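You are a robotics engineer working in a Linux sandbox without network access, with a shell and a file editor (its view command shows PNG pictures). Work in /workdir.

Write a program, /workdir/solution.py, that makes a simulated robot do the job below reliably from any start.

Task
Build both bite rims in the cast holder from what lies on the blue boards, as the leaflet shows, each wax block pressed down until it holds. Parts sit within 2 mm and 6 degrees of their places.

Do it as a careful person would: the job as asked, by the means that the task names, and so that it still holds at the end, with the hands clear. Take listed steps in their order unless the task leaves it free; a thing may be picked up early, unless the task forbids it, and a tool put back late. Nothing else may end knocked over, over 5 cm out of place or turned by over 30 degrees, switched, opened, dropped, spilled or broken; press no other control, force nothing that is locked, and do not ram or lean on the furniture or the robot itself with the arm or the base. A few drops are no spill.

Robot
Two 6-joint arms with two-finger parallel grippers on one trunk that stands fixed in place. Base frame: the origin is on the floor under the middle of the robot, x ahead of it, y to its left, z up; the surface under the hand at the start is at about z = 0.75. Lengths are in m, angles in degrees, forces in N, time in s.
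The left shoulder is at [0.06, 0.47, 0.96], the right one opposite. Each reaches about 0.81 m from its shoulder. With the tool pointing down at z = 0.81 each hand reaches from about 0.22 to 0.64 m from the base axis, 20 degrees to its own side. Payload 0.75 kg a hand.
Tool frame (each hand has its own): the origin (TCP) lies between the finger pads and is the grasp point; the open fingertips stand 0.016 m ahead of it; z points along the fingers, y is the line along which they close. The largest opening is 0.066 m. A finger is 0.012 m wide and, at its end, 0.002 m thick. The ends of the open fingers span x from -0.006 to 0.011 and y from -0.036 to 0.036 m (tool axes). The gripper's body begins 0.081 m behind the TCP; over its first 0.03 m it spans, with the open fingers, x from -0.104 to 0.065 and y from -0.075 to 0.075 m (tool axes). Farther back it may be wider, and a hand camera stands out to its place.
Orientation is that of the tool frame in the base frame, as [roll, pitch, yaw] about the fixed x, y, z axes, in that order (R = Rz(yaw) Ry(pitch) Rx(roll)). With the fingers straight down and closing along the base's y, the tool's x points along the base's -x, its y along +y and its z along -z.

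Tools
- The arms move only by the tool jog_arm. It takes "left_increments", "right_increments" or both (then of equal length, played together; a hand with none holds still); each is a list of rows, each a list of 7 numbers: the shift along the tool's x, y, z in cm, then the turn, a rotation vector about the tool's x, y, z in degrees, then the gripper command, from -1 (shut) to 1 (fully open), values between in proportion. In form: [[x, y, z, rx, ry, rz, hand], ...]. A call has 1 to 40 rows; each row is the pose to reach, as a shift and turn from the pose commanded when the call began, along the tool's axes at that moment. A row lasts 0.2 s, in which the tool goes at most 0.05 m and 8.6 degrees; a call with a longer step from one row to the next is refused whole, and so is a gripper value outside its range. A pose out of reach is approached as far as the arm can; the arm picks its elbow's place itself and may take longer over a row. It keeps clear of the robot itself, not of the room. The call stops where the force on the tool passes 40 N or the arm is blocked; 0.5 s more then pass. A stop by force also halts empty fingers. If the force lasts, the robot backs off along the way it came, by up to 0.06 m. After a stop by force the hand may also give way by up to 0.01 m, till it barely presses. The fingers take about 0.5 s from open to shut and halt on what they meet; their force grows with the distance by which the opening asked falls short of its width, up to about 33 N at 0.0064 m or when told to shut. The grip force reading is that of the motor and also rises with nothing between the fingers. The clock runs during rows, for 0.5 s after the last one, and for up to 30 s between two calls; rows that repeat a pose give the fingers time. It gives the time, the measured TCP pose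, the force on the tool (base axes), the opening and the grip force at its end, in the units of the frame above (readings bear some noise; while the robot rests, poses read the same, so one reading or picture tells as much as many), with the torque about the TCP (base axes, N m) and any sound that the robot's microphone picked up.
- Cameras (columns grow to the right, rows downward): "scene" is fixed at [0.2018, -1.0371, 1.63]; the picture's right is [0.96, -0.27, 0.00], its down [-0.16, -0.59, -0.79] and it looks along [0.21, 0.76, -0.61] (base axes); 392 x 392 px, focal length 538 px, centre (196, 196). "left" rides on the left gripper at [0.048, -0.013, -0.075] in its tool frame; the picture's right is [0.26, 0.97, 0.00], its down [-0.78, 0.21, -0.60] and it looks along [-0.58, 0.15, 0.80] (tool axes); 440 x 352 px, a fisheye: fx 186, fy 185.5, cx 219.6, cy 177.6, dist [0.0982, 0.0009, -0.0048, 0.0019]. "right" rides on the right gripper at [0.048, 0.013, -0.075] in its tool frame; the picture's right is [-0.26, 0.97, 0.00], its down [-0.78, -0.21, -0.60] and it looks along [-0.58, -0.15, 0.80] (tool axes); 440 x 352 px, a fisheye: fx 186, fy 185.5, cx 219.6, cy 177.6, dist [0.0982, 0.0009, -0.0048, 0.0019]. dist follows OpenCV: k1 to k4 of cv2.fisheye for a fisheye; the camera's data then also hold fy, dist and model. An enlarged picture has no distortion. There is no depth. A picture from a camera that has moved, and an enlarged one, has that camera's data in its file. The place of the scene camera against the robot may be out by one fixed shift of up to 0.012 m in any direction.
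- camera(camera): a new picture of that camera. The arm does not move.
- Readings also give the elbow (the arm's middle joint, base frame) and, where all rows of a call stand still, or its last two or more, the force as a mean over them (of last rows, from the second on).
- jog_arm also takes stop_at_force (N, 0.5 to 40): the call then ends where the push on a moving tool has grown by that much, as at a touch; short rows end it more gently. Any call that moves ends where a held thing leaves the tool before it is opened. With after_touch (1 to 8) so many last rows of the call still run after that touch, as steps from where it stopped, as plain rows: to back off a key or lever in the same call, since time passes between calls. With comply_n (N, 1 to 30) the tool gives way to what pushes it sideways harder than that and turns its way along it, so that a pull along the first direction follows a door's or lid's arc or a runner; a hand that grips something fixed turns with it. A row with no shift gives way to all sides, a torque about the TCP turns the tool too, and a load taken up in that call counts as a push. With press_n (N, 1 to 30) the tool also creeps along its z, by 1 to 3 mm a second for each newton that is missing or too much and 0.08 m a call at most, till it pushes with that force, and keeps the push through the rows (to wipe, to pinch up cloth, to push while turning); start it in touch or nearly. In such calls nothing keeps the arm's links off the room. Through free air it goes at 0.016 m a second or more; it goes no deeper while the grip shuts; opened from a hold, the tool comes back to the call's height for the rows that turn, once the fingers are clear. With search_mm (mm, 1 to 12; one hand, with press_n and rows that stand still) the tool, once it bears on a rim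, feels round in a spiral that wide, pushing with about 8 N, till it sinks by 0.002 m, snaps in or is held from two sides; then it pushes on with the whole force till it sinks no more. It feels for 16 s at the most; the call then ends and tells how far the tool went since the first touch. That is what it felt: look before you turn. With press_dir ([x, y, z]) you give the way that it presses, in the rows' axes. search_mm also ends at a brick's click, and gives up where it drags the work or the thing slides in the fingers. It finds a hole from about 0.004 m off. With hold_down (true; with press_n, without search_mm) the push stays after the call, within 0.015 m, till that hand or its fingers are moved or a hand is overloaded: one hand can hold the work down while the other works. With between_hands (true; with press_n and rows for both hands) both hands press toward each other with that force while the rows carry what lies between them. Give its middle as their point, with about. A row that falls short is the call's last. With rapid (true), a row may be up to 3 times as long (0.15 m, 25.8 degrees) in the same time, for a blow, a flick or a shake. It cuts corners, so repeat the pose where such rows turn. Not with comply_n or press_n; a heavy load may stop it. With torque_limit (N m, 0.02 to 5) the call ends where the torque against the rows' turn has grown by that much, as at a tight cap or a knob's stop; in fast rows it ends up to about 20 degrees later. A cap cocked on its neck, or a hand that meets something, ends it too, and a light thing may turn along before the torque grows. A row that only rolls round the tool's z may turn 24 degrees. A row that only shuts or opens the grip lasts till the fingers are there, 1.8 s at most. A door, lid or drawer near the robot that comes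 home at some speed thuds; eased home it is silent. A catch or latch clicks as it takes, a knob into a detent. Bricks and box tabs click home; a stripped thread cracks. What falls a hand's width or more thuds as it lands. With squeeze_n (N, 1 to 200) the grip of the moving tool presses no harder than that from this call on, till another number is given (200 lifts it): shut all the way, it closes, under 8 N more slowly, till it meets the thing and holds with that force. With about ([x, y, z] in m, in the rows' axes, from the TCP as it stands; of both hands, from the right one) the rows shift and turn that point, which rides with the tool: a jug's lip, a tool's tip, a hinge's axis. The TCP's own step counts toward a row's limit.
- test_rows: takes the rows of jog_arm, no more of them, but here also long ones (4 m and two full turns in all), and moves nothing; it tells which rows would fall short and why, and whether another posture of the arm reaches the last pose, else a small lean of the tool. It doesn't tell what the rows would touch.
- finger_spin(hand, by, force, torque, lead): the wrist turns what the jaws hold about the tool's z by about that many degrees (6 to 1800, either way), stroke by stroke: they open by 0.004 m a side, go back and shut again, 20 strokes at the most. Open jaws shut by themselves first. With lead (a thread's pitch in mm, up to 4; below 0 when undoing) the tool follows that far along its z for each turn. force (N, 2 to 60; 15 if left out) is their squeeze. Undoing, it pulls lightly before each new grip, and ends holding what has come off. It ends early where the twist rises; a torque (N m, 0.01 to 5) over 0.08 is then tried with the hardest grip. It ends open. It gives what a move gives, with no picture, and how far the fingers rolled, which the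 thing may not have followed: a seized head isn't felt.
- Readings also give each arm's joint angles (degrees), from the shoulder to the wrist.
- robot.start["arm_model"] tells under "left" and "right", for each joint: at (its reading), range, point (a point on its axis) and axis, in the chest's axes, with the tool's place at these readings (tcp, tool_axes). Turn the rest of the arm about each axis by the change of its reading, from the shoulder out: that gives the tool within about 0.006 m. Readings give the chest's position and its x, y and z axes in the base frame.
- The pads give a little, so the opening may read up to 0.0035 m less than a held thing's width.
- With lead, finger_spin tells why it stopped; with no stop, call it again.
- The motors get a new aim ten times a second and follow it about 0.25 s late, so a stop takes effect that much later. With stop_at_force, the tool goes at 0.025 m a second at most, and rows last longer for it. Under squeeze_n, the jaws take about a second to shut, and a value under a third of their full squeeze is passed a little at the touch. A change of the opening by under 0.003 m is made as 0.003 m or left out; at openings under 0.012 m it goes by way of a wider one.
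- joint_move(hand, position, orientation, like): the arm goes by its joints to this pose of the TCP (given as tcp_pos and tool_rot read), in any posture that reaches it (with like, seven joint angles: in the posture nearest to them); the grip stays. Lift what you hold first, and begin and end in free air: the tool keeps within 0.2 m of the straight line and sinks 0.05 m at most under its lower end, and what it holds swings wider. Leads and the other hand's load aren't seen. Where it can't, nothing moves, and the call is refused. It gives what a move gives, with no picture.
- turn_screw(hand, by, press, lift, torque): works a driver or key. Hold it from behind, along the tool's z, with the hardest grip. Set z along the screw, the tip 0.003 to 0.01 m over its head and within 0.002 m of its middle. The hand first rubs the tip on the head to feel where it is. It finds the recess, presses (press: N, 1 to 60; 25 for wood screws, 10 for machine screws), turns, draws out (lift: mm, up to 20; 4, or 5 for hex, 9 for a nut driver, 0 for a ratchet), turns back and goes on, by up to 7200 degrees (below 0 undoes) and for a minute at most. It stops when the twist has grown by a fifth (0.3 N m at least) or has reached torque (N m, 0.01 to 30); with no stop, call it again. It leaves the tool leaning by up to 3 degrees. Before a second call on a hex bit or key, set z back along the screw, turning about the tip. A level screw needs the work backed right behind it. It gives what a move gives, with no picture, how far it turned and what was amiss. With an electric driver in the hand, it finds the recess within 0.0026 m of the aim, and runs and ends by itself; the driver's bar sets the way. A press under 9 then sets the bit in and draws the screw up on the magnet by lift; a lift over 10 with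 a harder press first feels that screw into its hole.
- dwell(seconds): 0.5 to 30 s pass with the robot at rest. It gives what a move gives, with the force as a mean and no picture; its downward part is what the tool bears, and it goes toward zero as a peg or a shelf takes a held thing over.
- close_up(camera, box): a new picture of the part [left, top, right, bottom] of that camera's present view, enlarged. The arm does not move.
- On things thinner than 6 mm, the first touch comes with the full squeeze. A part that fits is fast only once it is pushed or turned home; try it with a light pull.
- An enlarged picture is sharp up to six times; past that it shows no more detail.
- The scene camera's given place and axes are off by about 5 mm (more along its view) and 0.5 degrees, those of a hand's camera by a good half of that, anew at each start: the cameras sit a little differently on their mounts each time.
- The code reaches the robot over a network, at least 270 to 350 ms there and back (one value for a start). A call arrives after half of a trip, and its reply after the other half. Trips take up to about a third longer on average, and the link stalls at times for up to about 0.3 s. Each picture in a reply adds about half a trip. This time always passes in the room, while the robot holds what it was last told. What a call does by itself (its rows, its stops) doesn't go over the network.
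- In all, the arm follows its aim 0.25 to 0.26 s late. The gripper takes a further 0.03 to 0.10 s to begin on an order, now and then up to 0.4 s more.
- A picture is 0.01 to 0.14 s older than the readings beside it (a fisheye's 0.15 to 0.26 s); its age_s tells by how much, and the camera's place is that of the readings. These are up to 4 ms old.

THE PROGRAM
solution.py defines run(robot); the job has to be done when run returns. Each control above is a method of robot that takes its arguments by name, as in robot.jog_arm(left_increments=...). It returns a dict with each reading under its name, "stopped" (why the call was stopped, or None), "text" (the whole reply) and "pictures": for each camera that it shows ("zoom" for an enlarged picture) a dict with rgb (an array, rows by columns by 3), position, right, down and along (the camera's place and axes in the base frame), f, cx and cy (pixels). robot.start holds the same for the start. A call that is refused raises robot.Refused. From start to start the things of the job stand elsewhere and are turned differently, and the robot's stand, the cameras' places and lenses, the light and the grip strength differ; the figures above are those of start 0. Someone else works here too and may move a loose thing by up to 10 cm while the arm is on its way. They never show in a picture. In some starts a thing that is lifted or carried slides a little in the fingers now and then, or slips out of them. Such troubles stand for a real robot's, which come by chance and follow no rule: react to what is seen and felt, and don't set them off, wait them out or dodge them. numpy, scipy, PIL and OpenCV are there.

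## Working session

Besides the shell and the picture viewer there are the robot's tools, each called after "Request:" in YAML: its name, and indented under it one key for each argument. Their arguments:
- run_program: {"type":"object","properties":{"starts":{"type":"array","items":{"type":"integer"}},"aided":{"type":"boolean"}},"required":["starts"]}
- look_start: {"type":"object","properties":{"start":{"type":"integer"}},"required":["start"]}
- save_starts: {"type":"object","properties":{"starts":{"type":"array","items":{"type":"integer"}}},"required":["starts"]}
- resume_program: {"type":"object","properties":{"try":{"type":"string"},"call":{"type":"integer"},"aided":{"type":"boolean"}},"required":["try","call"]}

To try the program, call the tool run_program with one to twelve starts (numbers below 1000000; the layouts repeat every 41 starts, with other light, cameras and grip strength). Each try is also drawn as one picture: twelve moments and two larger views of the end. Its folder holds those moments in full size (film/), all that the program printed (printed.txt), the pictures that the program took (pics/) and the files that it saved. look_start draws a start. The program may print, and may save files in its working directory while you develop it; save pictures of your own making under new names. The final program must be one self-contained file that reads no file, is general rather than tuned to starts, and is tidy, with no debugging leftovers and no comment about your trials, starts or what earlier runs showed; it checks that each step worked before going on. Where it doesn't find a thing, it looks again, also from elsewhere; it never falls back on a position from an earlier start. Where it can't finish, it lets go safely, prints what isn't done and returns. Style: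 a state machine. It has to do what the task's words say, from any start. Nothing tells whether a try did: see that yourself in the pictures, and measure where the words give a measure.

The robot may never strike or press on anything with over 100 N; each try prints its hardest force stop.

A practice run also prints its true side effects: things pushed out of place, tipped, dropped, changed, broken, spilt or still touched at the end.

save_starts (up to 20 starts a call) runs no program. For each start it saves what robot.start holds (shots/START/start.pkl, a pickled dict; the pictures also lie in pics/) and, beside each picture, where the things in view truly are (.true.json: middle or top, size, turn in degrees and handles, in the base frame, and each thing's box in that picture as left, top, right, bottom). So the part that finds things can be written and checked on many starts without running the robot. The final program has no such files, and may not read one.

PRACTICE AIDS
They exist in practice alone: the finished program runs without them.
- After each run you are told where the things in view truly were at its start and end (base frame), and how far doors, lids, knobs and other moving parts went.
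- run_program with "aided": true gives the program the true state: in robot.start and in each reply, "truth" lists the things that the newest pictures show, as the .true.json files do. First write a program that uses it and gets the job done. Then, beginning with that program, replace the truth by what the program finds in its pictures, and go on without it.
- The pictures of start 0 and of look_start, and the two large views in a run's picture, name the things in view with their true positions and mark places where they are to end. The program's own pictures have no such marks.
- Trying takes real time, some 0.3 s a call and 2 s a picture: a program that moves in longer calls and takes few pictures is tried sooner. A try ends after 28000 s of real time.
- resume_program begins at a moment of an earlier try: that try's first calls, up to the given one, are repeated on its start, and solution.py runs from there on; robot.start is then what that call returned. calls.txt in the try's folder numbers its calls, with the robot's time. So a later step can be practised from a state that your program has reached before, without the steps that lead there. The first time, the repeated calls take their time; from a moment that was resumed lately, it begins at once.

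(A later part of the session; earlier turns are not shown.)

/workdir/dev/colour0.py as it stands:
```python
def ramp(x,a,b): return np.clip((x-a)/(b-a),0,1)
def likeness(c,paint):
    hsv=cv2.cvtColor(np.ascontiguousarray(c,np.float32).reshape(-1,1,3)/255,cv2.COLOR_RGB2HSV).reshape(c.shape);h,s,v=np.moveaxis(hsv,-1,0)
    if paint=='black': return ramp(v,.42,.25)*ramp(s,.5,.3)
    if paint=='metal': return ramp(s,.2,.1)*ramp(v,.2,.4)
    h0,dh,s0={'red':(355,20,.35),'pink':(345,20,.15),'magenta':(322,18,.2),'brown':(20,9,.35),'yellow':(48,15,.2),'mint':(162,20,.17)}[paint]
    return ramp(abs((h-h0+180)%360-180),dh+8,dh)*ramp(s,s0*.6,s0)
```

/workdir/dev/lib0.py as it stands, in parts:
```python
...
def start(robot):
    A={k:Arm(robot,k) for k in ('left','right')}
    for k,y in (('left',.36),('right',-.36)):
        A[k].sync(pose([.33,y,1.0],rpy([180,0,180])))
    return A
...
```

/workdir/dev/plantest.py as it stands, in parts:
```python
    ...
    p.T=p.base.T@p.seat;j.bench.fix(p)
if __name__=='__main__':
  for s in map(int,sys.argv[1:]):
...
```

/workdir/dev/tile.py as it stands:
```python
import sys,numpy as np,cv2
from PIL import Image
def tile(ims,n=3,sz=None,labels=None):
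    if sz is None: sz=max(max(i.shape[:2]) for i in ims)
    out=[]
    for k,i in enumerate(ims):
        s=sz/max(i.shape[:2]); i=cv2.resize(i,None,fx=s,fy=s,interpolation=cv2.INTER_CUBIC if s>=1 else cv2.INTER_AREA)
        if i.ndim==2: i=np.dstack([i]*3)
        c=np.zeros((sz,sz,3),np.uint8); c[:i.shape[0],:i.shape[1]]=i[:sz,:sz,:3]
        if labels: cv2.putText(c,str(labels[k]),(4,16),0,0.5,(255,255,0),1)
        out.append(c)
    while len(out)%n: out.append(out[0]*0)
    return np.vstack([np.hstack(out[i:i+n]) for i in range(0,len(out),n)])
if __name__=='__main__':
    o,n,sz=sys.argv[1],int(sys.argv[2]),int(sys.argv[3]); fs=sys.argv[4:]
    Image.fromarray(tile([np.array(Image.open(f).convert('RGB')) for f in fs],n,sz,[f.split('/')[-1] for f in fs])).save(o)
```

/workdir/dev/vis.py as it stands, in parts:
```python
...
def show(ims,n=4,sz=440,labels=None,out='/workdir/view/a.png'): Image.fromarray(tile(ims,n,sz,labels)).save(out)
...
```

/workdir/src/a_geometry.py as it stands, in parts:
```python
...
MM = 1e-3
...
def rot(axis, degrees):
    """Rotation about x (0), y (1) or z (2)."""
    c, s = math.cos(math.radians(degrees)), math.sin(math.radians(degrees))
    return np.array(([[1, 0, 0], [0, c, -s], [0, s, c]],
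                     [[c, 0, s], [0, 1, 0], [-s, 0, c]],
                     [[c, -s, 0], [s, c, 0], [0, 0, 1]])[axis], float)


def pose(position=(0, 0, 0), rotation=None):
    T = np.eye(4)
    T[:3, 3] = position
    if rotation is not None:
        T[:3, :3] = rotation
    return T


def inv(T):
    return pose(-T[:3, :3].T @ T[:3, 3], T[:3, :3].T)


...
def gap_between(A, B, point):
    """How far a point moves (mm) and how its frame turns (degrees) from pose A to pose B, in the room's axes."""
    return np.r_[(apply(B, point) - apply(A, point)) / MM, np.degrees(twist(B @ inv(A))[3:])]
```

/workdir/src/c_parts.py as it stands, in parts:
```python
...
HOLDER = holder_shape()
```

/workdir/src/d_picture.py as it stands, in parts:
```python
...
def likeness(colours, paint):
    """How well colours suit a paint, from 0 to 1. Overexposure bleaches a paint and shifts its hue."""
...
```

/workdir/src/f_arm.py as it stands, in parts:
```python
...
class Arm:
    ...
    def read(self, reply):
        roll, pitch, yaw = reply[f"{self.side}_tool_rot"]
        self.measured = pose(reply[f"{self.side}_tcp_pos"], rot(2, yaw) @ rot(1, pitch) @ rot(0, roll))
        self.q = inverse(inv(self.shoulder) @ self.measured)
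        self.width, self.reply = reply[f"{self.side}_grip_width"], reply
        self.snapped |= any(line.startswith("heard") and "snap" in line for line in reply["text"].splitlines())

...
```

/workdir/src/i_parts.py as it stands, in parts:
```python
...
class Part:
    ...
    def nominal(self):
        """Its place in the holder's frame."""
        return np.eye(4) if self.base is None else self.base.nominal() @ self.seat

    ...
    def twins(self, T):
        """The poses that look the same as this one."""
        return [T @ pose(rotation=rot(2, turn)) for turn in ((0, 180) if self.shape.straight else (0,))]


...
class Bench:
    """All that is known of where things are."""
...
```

```bash
cd /workdir/dev; cat > ends.py <<'E'
from vis import *
def report(name,rows,start=None):
    """rows: holder, mint, upper, yellow, lower, curved, red, red, pink, pink as x,y,yaw in mm"""
    b=Bench();P=b.parts;mk=lambda r,sh:pose([r[0]*MM,r[1]*MM,0],rot(2,r[2]))@pose(-sh.middle*[1,1,0])
    b.holder.T=mk(rows[0],HOLDER);cand={0:[1],1:[2],5:[3],6:[4],2:[5],3:[6,7],4:[6,7],7:[8,9],8:[8,9]};out=[]
    for k,p in enumerate(P):
        p.T=min((mk(rows[c],p.shape) for c in cand[k] if rows[c]),key=lambda T:np.linalg.norm((T-b.holder.T@p.nominal())[:2,3]));s=''
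        for ref in (p.base.T@p.seat,b.holder.T@p.nominal())[:1 if p.base is b.holder else 2]:
            g=min((gap_between(np.eye(4),inv(ref)@T,p.shape.middle) for T in p.twins(p.T)),key=lambda g:abs(g[3:]).sum())
            s+='%.1f/%d '%(np.linalg.norm(g[:2]),round(abs(g[5])))
        out.append(s)
    print(name,'| '.join(out),'holder moved %.0f mm %d deg'%(math.dist(start[:2],rows[0][:2]),(rows[0][2]-start[2]+180)%360-180) if start else '')
def parse(text):
    for line in text.strip().splitlines():
        name,rest=line.split(':');rows=[[float(v) for v in r.split()] for r in rest.split(',')];report(name,rows[1:],rows[0])
if __name__=='__main__': parse(sys.stdin.read())
E
OMP_NUM_THREADS=1 python ends.py <<'E'
31:454 71 -87,454 71 -87,452 116 -87,450 117 -87,457 26 -87,459 26 -87,439 116 -87,466 98 -87,464 137 93,467 45 -87,468 6 93
32:537 -91 40,510 -80 58,487 -118 59,488 -119 59,533 -41 58,530 -40 58,498 -124 57,485 -94 59,465 -128 59,513 -52 59,533 -19 -122
33:534 16 44,534 16 44,501 -15 44,502 -16 44,566 48 45,563 51 45,510 -24 45,506 9 -136,478 -19 44,543 43 43,571 70 45
34:538 -76 -158,507 -95 -175,552 -92 -176,553 -90 -176,462 -100 -175,462 -104 -176,552 -79 -174,534 -106 5,573 -104 -175,482 -110 6,443 -113 -175
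35:515 104 -10,484 111 4,439 108 4,440 107 4,528 114 4,527 117 3,441 96 4,420 120 -177,458 123 5,546 126 -176,507 124 -176
36:437 75 -90,437 75 -90,437 121 -90,435 121 -90,437 30 -90,440 30 -90,424 121 -91,450 140 91,450 101 89,448 50 89,449 11 90
37:436 77 -146,436 77 -146,472 102 -146,471 104 -145,399 52 -146,400 49 -146,465 113 -146,496 103 -145,464 80 -145,421 53 34,389 32 -145
38:533 120 132,523 137 115,541 97 116,542 98 116,504 178 116,501 176 116,552 103 115,520 109 -65,537 74 116,485 190 116,502 155 115
39:451 -30 -174,451 -30 -174,495 -26 -174,495 -25 -174,405 -36 -175,405 -39 -175,494 -14 -173,516 -38 6,477 -42 -173,426 -45 5,387 -49 5
40:505 -84 -92,505 -84 -92,507 -40 -92,505 -40 -92,503 -129 -91,506 -130 -91,494 -40 -95,520 -61 87,,514 -111 -92,513 -150 88
E
ls ../runs/028_start40 ../runs/028_start40/pics | tail -12; cat > lastpics.py <<'E'
from vis import *
ims=[];lab=[]
for d in sorted(glob.glob(f'/workdir/runs/{sys.argv[1]}_start*')):
    fs=sorted(glob.glob(d+'/pics/*zoom*.png'))
    ims.append(np.array(Image.open(fs[-int(sys.argv[2])]).convert('RGB')));lab.append(d.split('_')[-1])
show(ims,4,380,lab)
E
OMP_NUM_THREADS=1 python lastpics.py 028 1
```

```text
31 0.3/0 | 1.2/0 1.2/0 | 0.4/0 0.8/0 | 0.4/0 1.1/0 | 0.6/0 1.0/0 | 0.5/0 | 1.1/0 0.6/0 | 1.2/0 1.1/0 | 1.1/0 1.5/0  holder moved 0 mm 0 deg
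32 0.9/1 | 0.4/0 0.7/1 | 0.9/2 1.6/1 | 0.3/0 1.3/1 | 0.5/0 0.5/1 | 1.1/0 | 0.7/0 1.1/0 | 0.3/1 0.9/1 | 0.4/0 1.5/0  holder moved 29 mm 18 deg
33 0.6/0 | 0.0/0 0.6/0 | 0.4/1 0.2/1 | 0.8/0 0.3/0 | 0.9/0 0.7/0 | 0.7/1 | 1.1/0 1.8/1 | 0.5/2 1.8/1 | 0.5/0 1.8/1  holder moved 0 mm 0 deg
34 0.8/1 | 1.2/0 1.3/1 | 0.2/2 1.3/1 | 0.4/1 0.9/0 | 1.0/1 0.8/0 | 1.0/0 | 0.9/1 1.9/1 | 0.8/2 1.5/1 | 0.6/1 1.3/0  holder moved 36 mm -17 deg
35 0.1/0 | 1.0/0 0.9/0 | 0.2/0 1.1/0 | 1.0/1 1.3/1 | 0.7/1 0.5/1 | 0.9/0 | 0.8/1 1.7/1 | 0.3/1 1.7/0 | 0.2/1 1.7/0  holder moved 32 mm 14 deg
36 1.0/0 | 0.5/0 1.2/0 | 0.0/1 1.2/1 | 0.5/1 1.2/1 | 0.7/1 1.1/1 | 0.1/0 | 0.1/0 0.2/0 | 0.6/1 0.7/1 | 0.9/0 0.7/0  holder moved 0 mm 0 deg
37 1.4/0 | 0.8/1 1.7/1 | 0.3/1 1.6/0 | 0.5/0 2.0/1 | 0.3/0 1.1/1 | 0.4/0 | 0.9/0 0.5/0 | 0.3/0 0.3/0 | 0.8/1 0.5/1  holder moved 0 mm 0 deg
38 1.2/1 | 0.5/0 1.7/1 | 0.2/1 2.0/0 | 0.3/0 1.4/1 | 0.4/1 1.6/0 | 0.3/1 | 0.7/0 0.4/1 | 0.1/1 0.4/0 | 0.2/0 0.7/1  holder moved 20 mm -17 deg
39 1.0/0 | 0.5/0 1.2/0 | 0.2/1 1.1/1 | 0.3/0 1.0/0 | 0.4/1 1.2/1 | 1.7/1 | 0.3/0 1.9/1 | 1.1/0 1.2/1 | 0.6/0 1.5/1  holder moved 0 mm 0 deg
40 1.0/0 | 0.6/0 1.0/0 | 0.4/3 1.4/3 | 39.9/1 40.9/1 | 1.1/1 2.1/1 | 0.5/1 | 1.0/0 1.1/1 | 0.6/1 1.8/0 | 1.0/1 1.7/0  holder moved 0 mm 0 deg
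527_zoom.json
527_zoom.png
535_zoom.json
535_zoom.png
537_right.json
537_right.png
538_zoom.json
538_zoom.png
540_zoom.json
540_zoom.png
542_zoom.json
542_zoom.png
```

View /workdir/view/a.png

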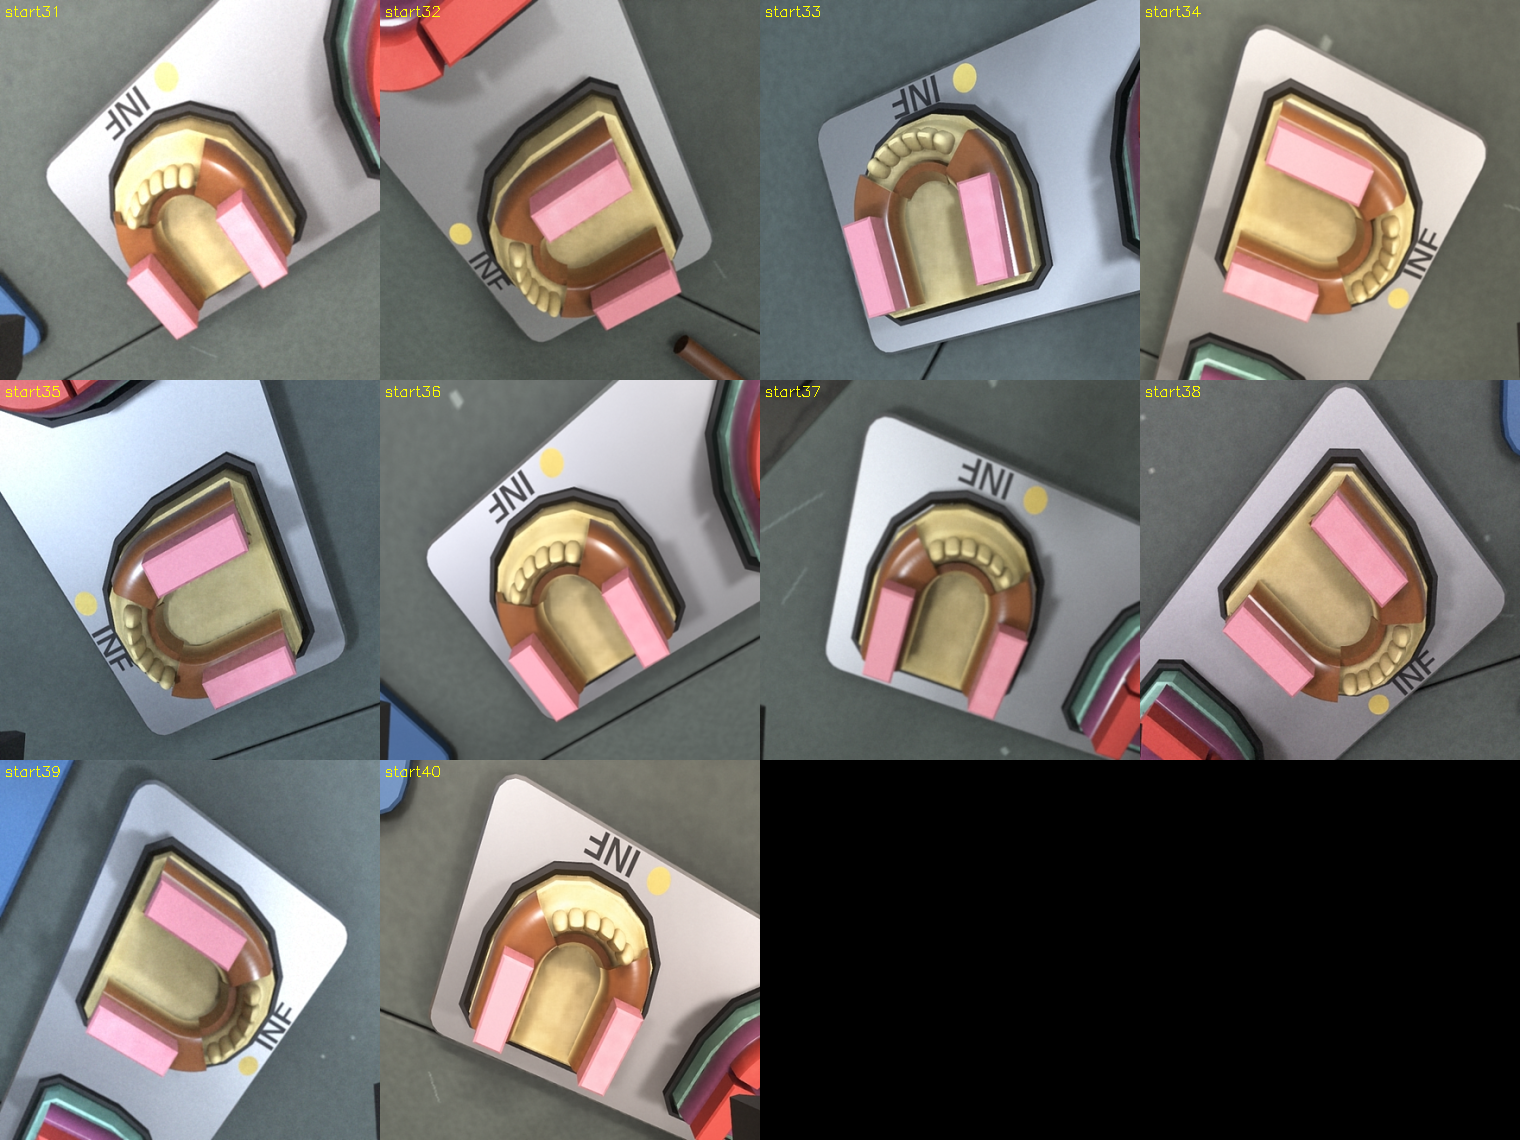

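```bash
cd /workdir/dev; cat > upperpics.py <<'E'
from vis import *
ims=[];lab=[]
for d in sorted(glob.glob(f'/workdir/runs/{sys.argv[1]}_start*')):
    fs=sorted(glob.glob(d+'/pics/*zoom*.png'))[-5:]
    P=[np.array(Image.open(f).convert('RGB')) for f in fs]
    red=[likeness(p.astype('f4'),'red').sum() for p in P];k=max(i for i in range(len(P)) if red[i]>0.6*max(red))
    ims.append(P[k]);lab.append(d.split('_')[-1]+' '+os.path.basename(fs[k])[:3])
show(ims,4,380,lab)
E
OMP_NUM_THREADS=1 python upperpics.py 028
```

```text
(no output)
```

View /workdir/view/a.png

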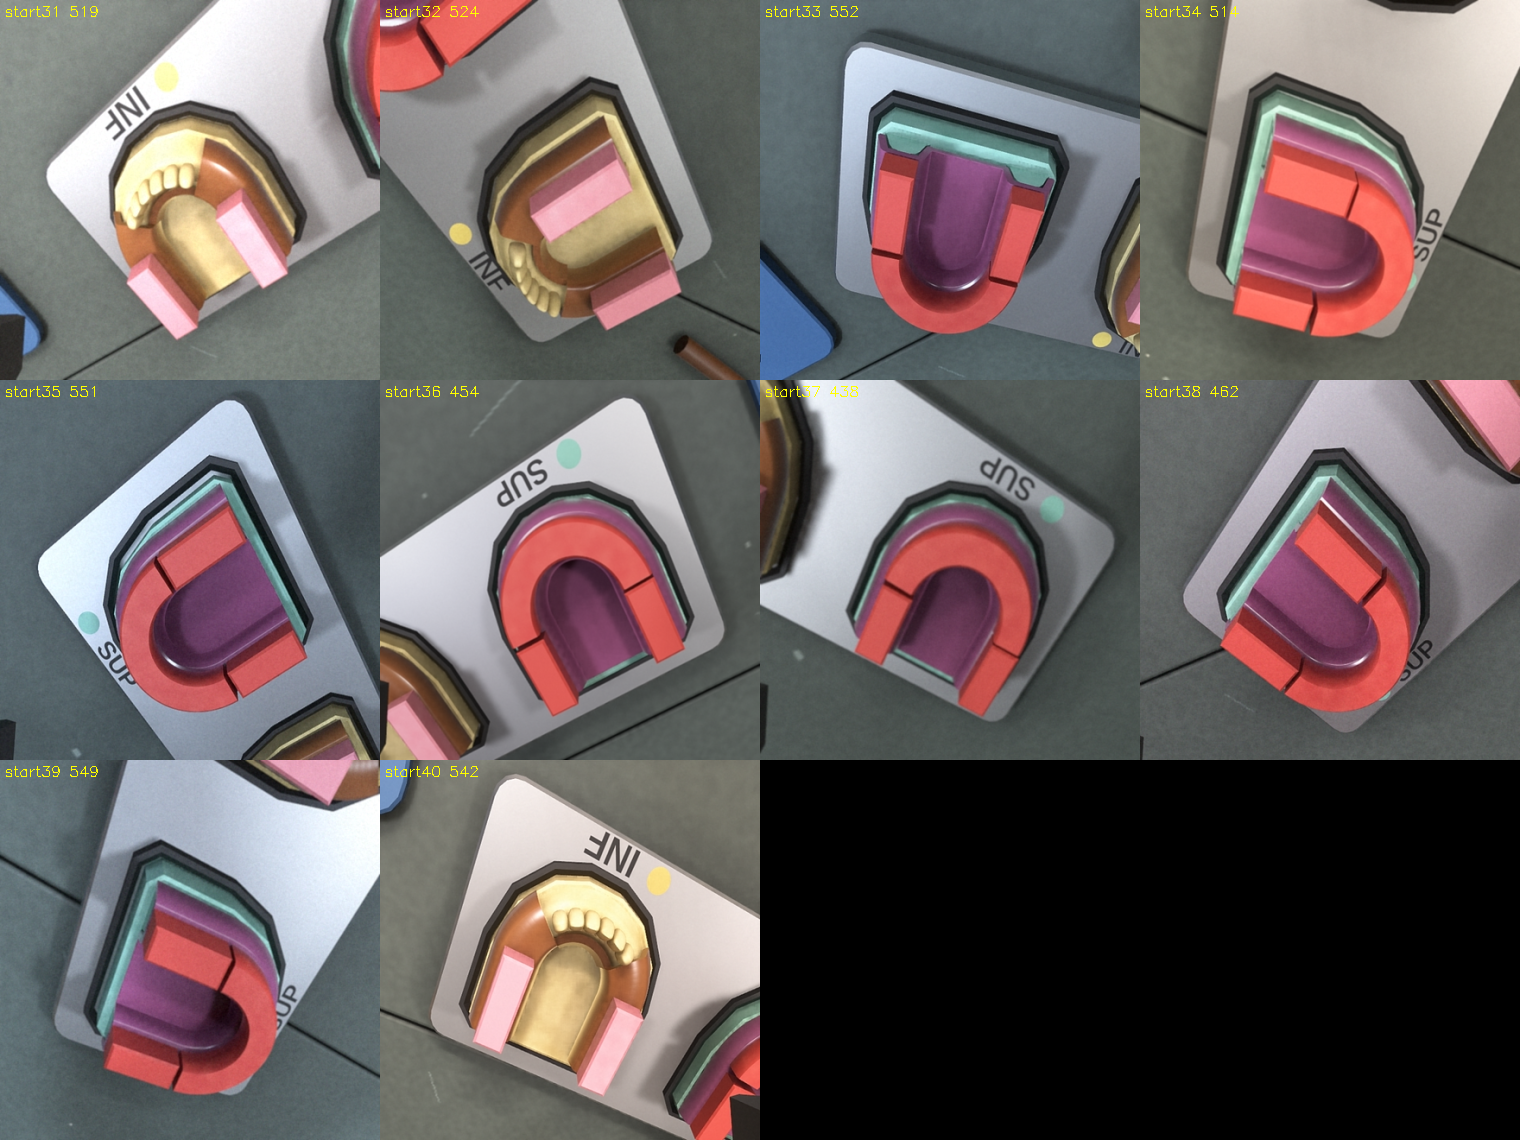

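```bash
cd /workdir/dev; cat > /tmp/u.py <<'E'
import sys; sys.path.insert(0,'/workdir/dev')
from vis import *
ims=[];lab=[]
for s in (31,32,40):
    fs=sorted(glob.glob(f'/workdir/runs/028_start{s}/pics/*zoom*.png'))
    for f in fs[-3:-1]: ims.append(np.array(Image.open(f).convert('RGB')));lab.append(f'{s} '+os.path.basename(f)[:3])
show(ims,3,420,lab)
E
OMP_NUM_THREADS=1 python /tmp/u.py
```

```text
(no output)
```

View /workdir/view/a.png

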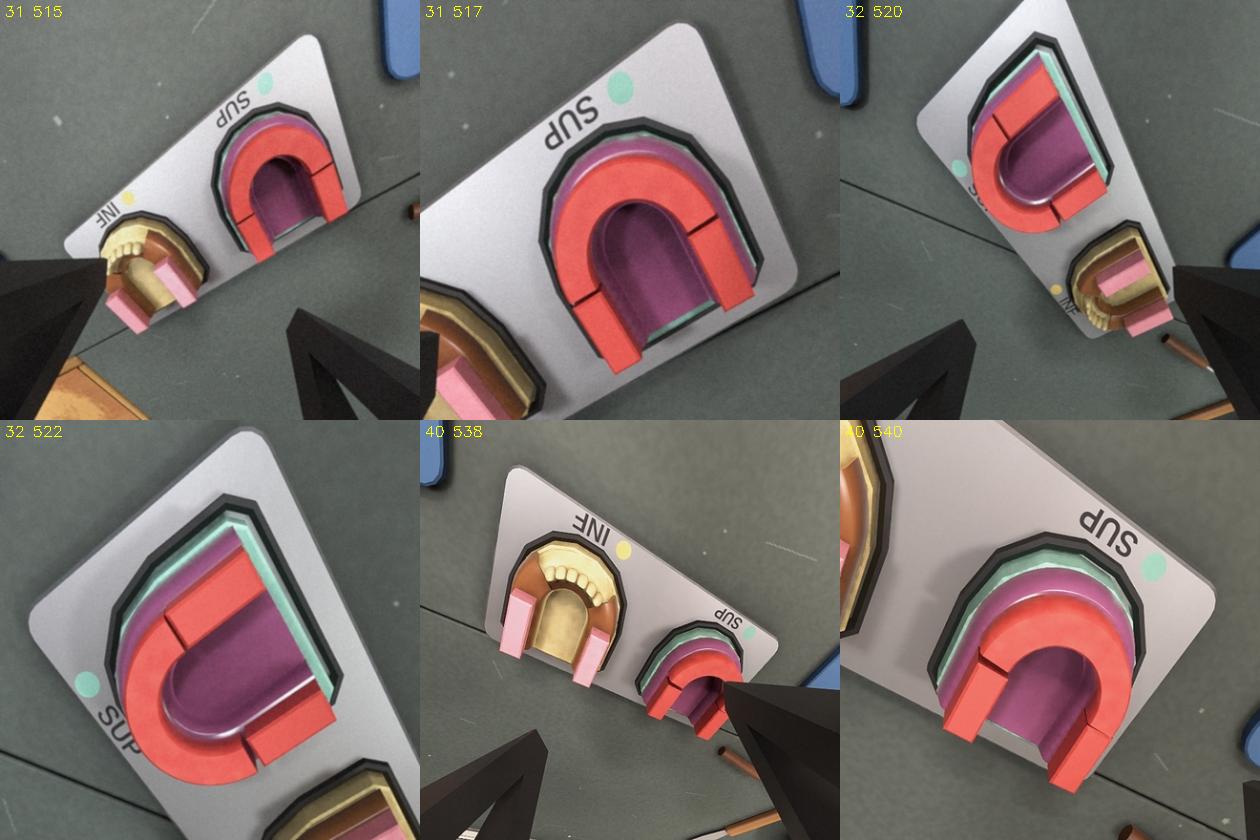

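```bash
cd /workdir/runs; head -5 028_start37/calls.txt; grep -il "thud\|left the tool" 028_*/calls.txt 028_*/printed.txt; grep -c -i snap 028_*/calls.txt; ls 028_start37 028_start37/film; awk '{print $2,$3}' 028_start37/calls.txt | head -3; grep -n "squeeze" 028_start37/calls.txt | head -40 | cut -c1-160
```

```text
1 1.0 s joint_move
2 5.3 s jog_arm
3 6.3 s joint_move
4 12.4 s jog_arm
5 18.5 s jog_arm
028_start31/calls.txt:0
028_start32/calls.txt:0
028_start33/calls.txt:0
028_start34/calls.txt:0
028_start35/calls.txt:0
028_start36/calls.txt:0
028_start37/calls.txt:0
028_start38/calls.txt:0
028_start39/calls.txt:0
028_start40/calls.txt:0
028_start37:
calls.txt
film
film.png
pics
printed.txt
solution.py

028_start37/film:
00_0s.png
01_25s.png
02_70s.png
03_104s.png
04_133s.png
05_195s.png
06_253s.png
07_371s.png
08_474s.png
09_597s.png
10_830s.png
11_911s.png
1.0 s
5.3 s
6.3 s
```

```bash
cd /workdir/dev; cat > sheet.py <<'E'
from vis import *
run,a,b,n,sz=sys.argv[1],*map(int,sys.argv[2:6])
fs=[f for f in sorted(glob.glob(f'/workdir/runs/{run}/pics/*zoom*.png')) if a<=int(os.path.basename(f)[:3])<=b]
print(len(fs));show([np.array(Image.open(f).convert('RGB')) for f in fs],n,sz,[os.path.basename(f)[:3] for f in fs])
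E
OMP_NUM_THREADS=1 python sheet.py 028_start37 225 300 7 210
```

```text
22
```

View /workdir/view/a.png

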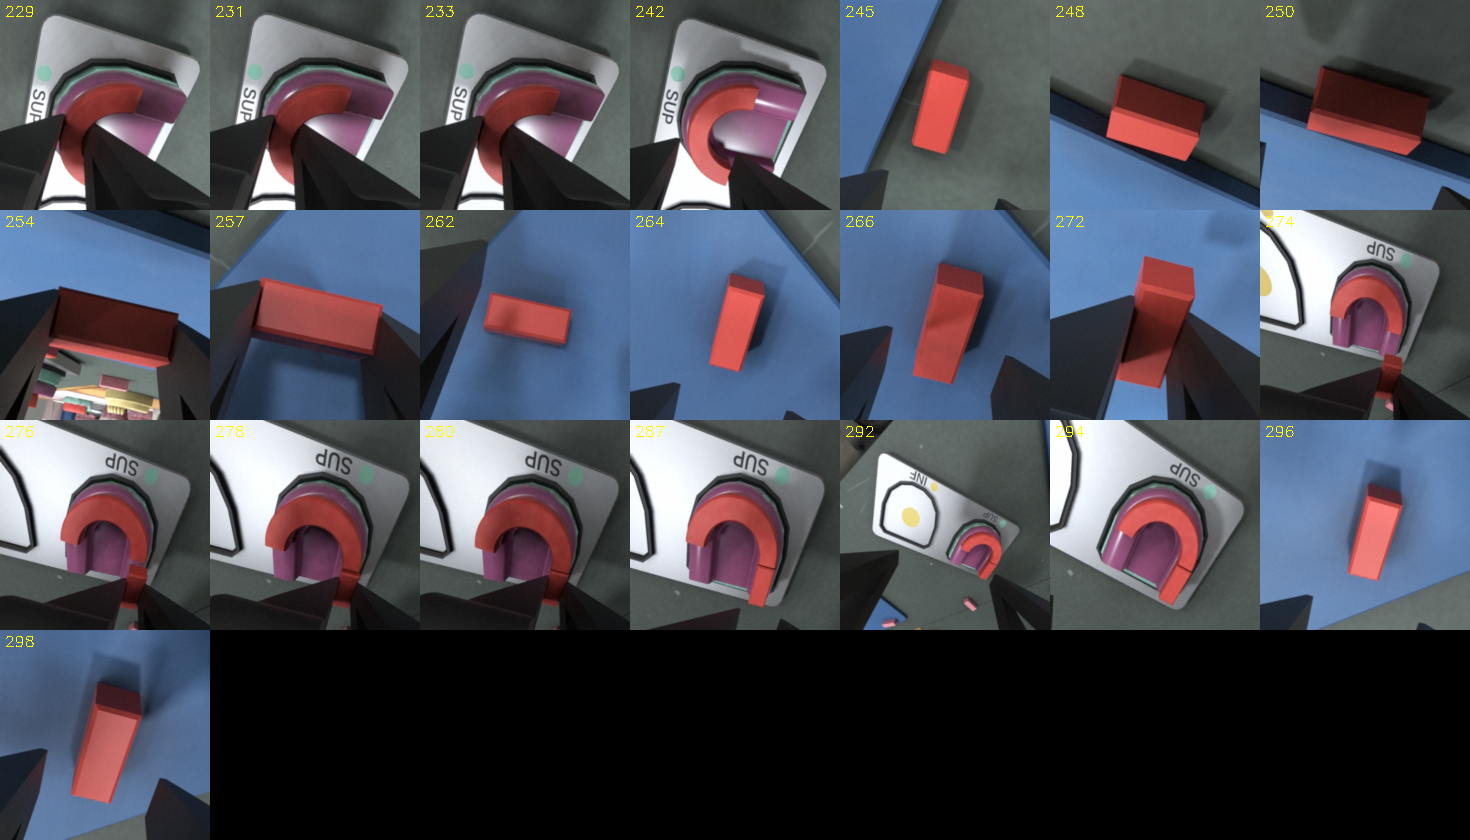

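```bash
cd /workdir/dev; OMP_NUM_THREADS=1 python sheet.py 028_start39 205 335 9 170
```

```text
27
```

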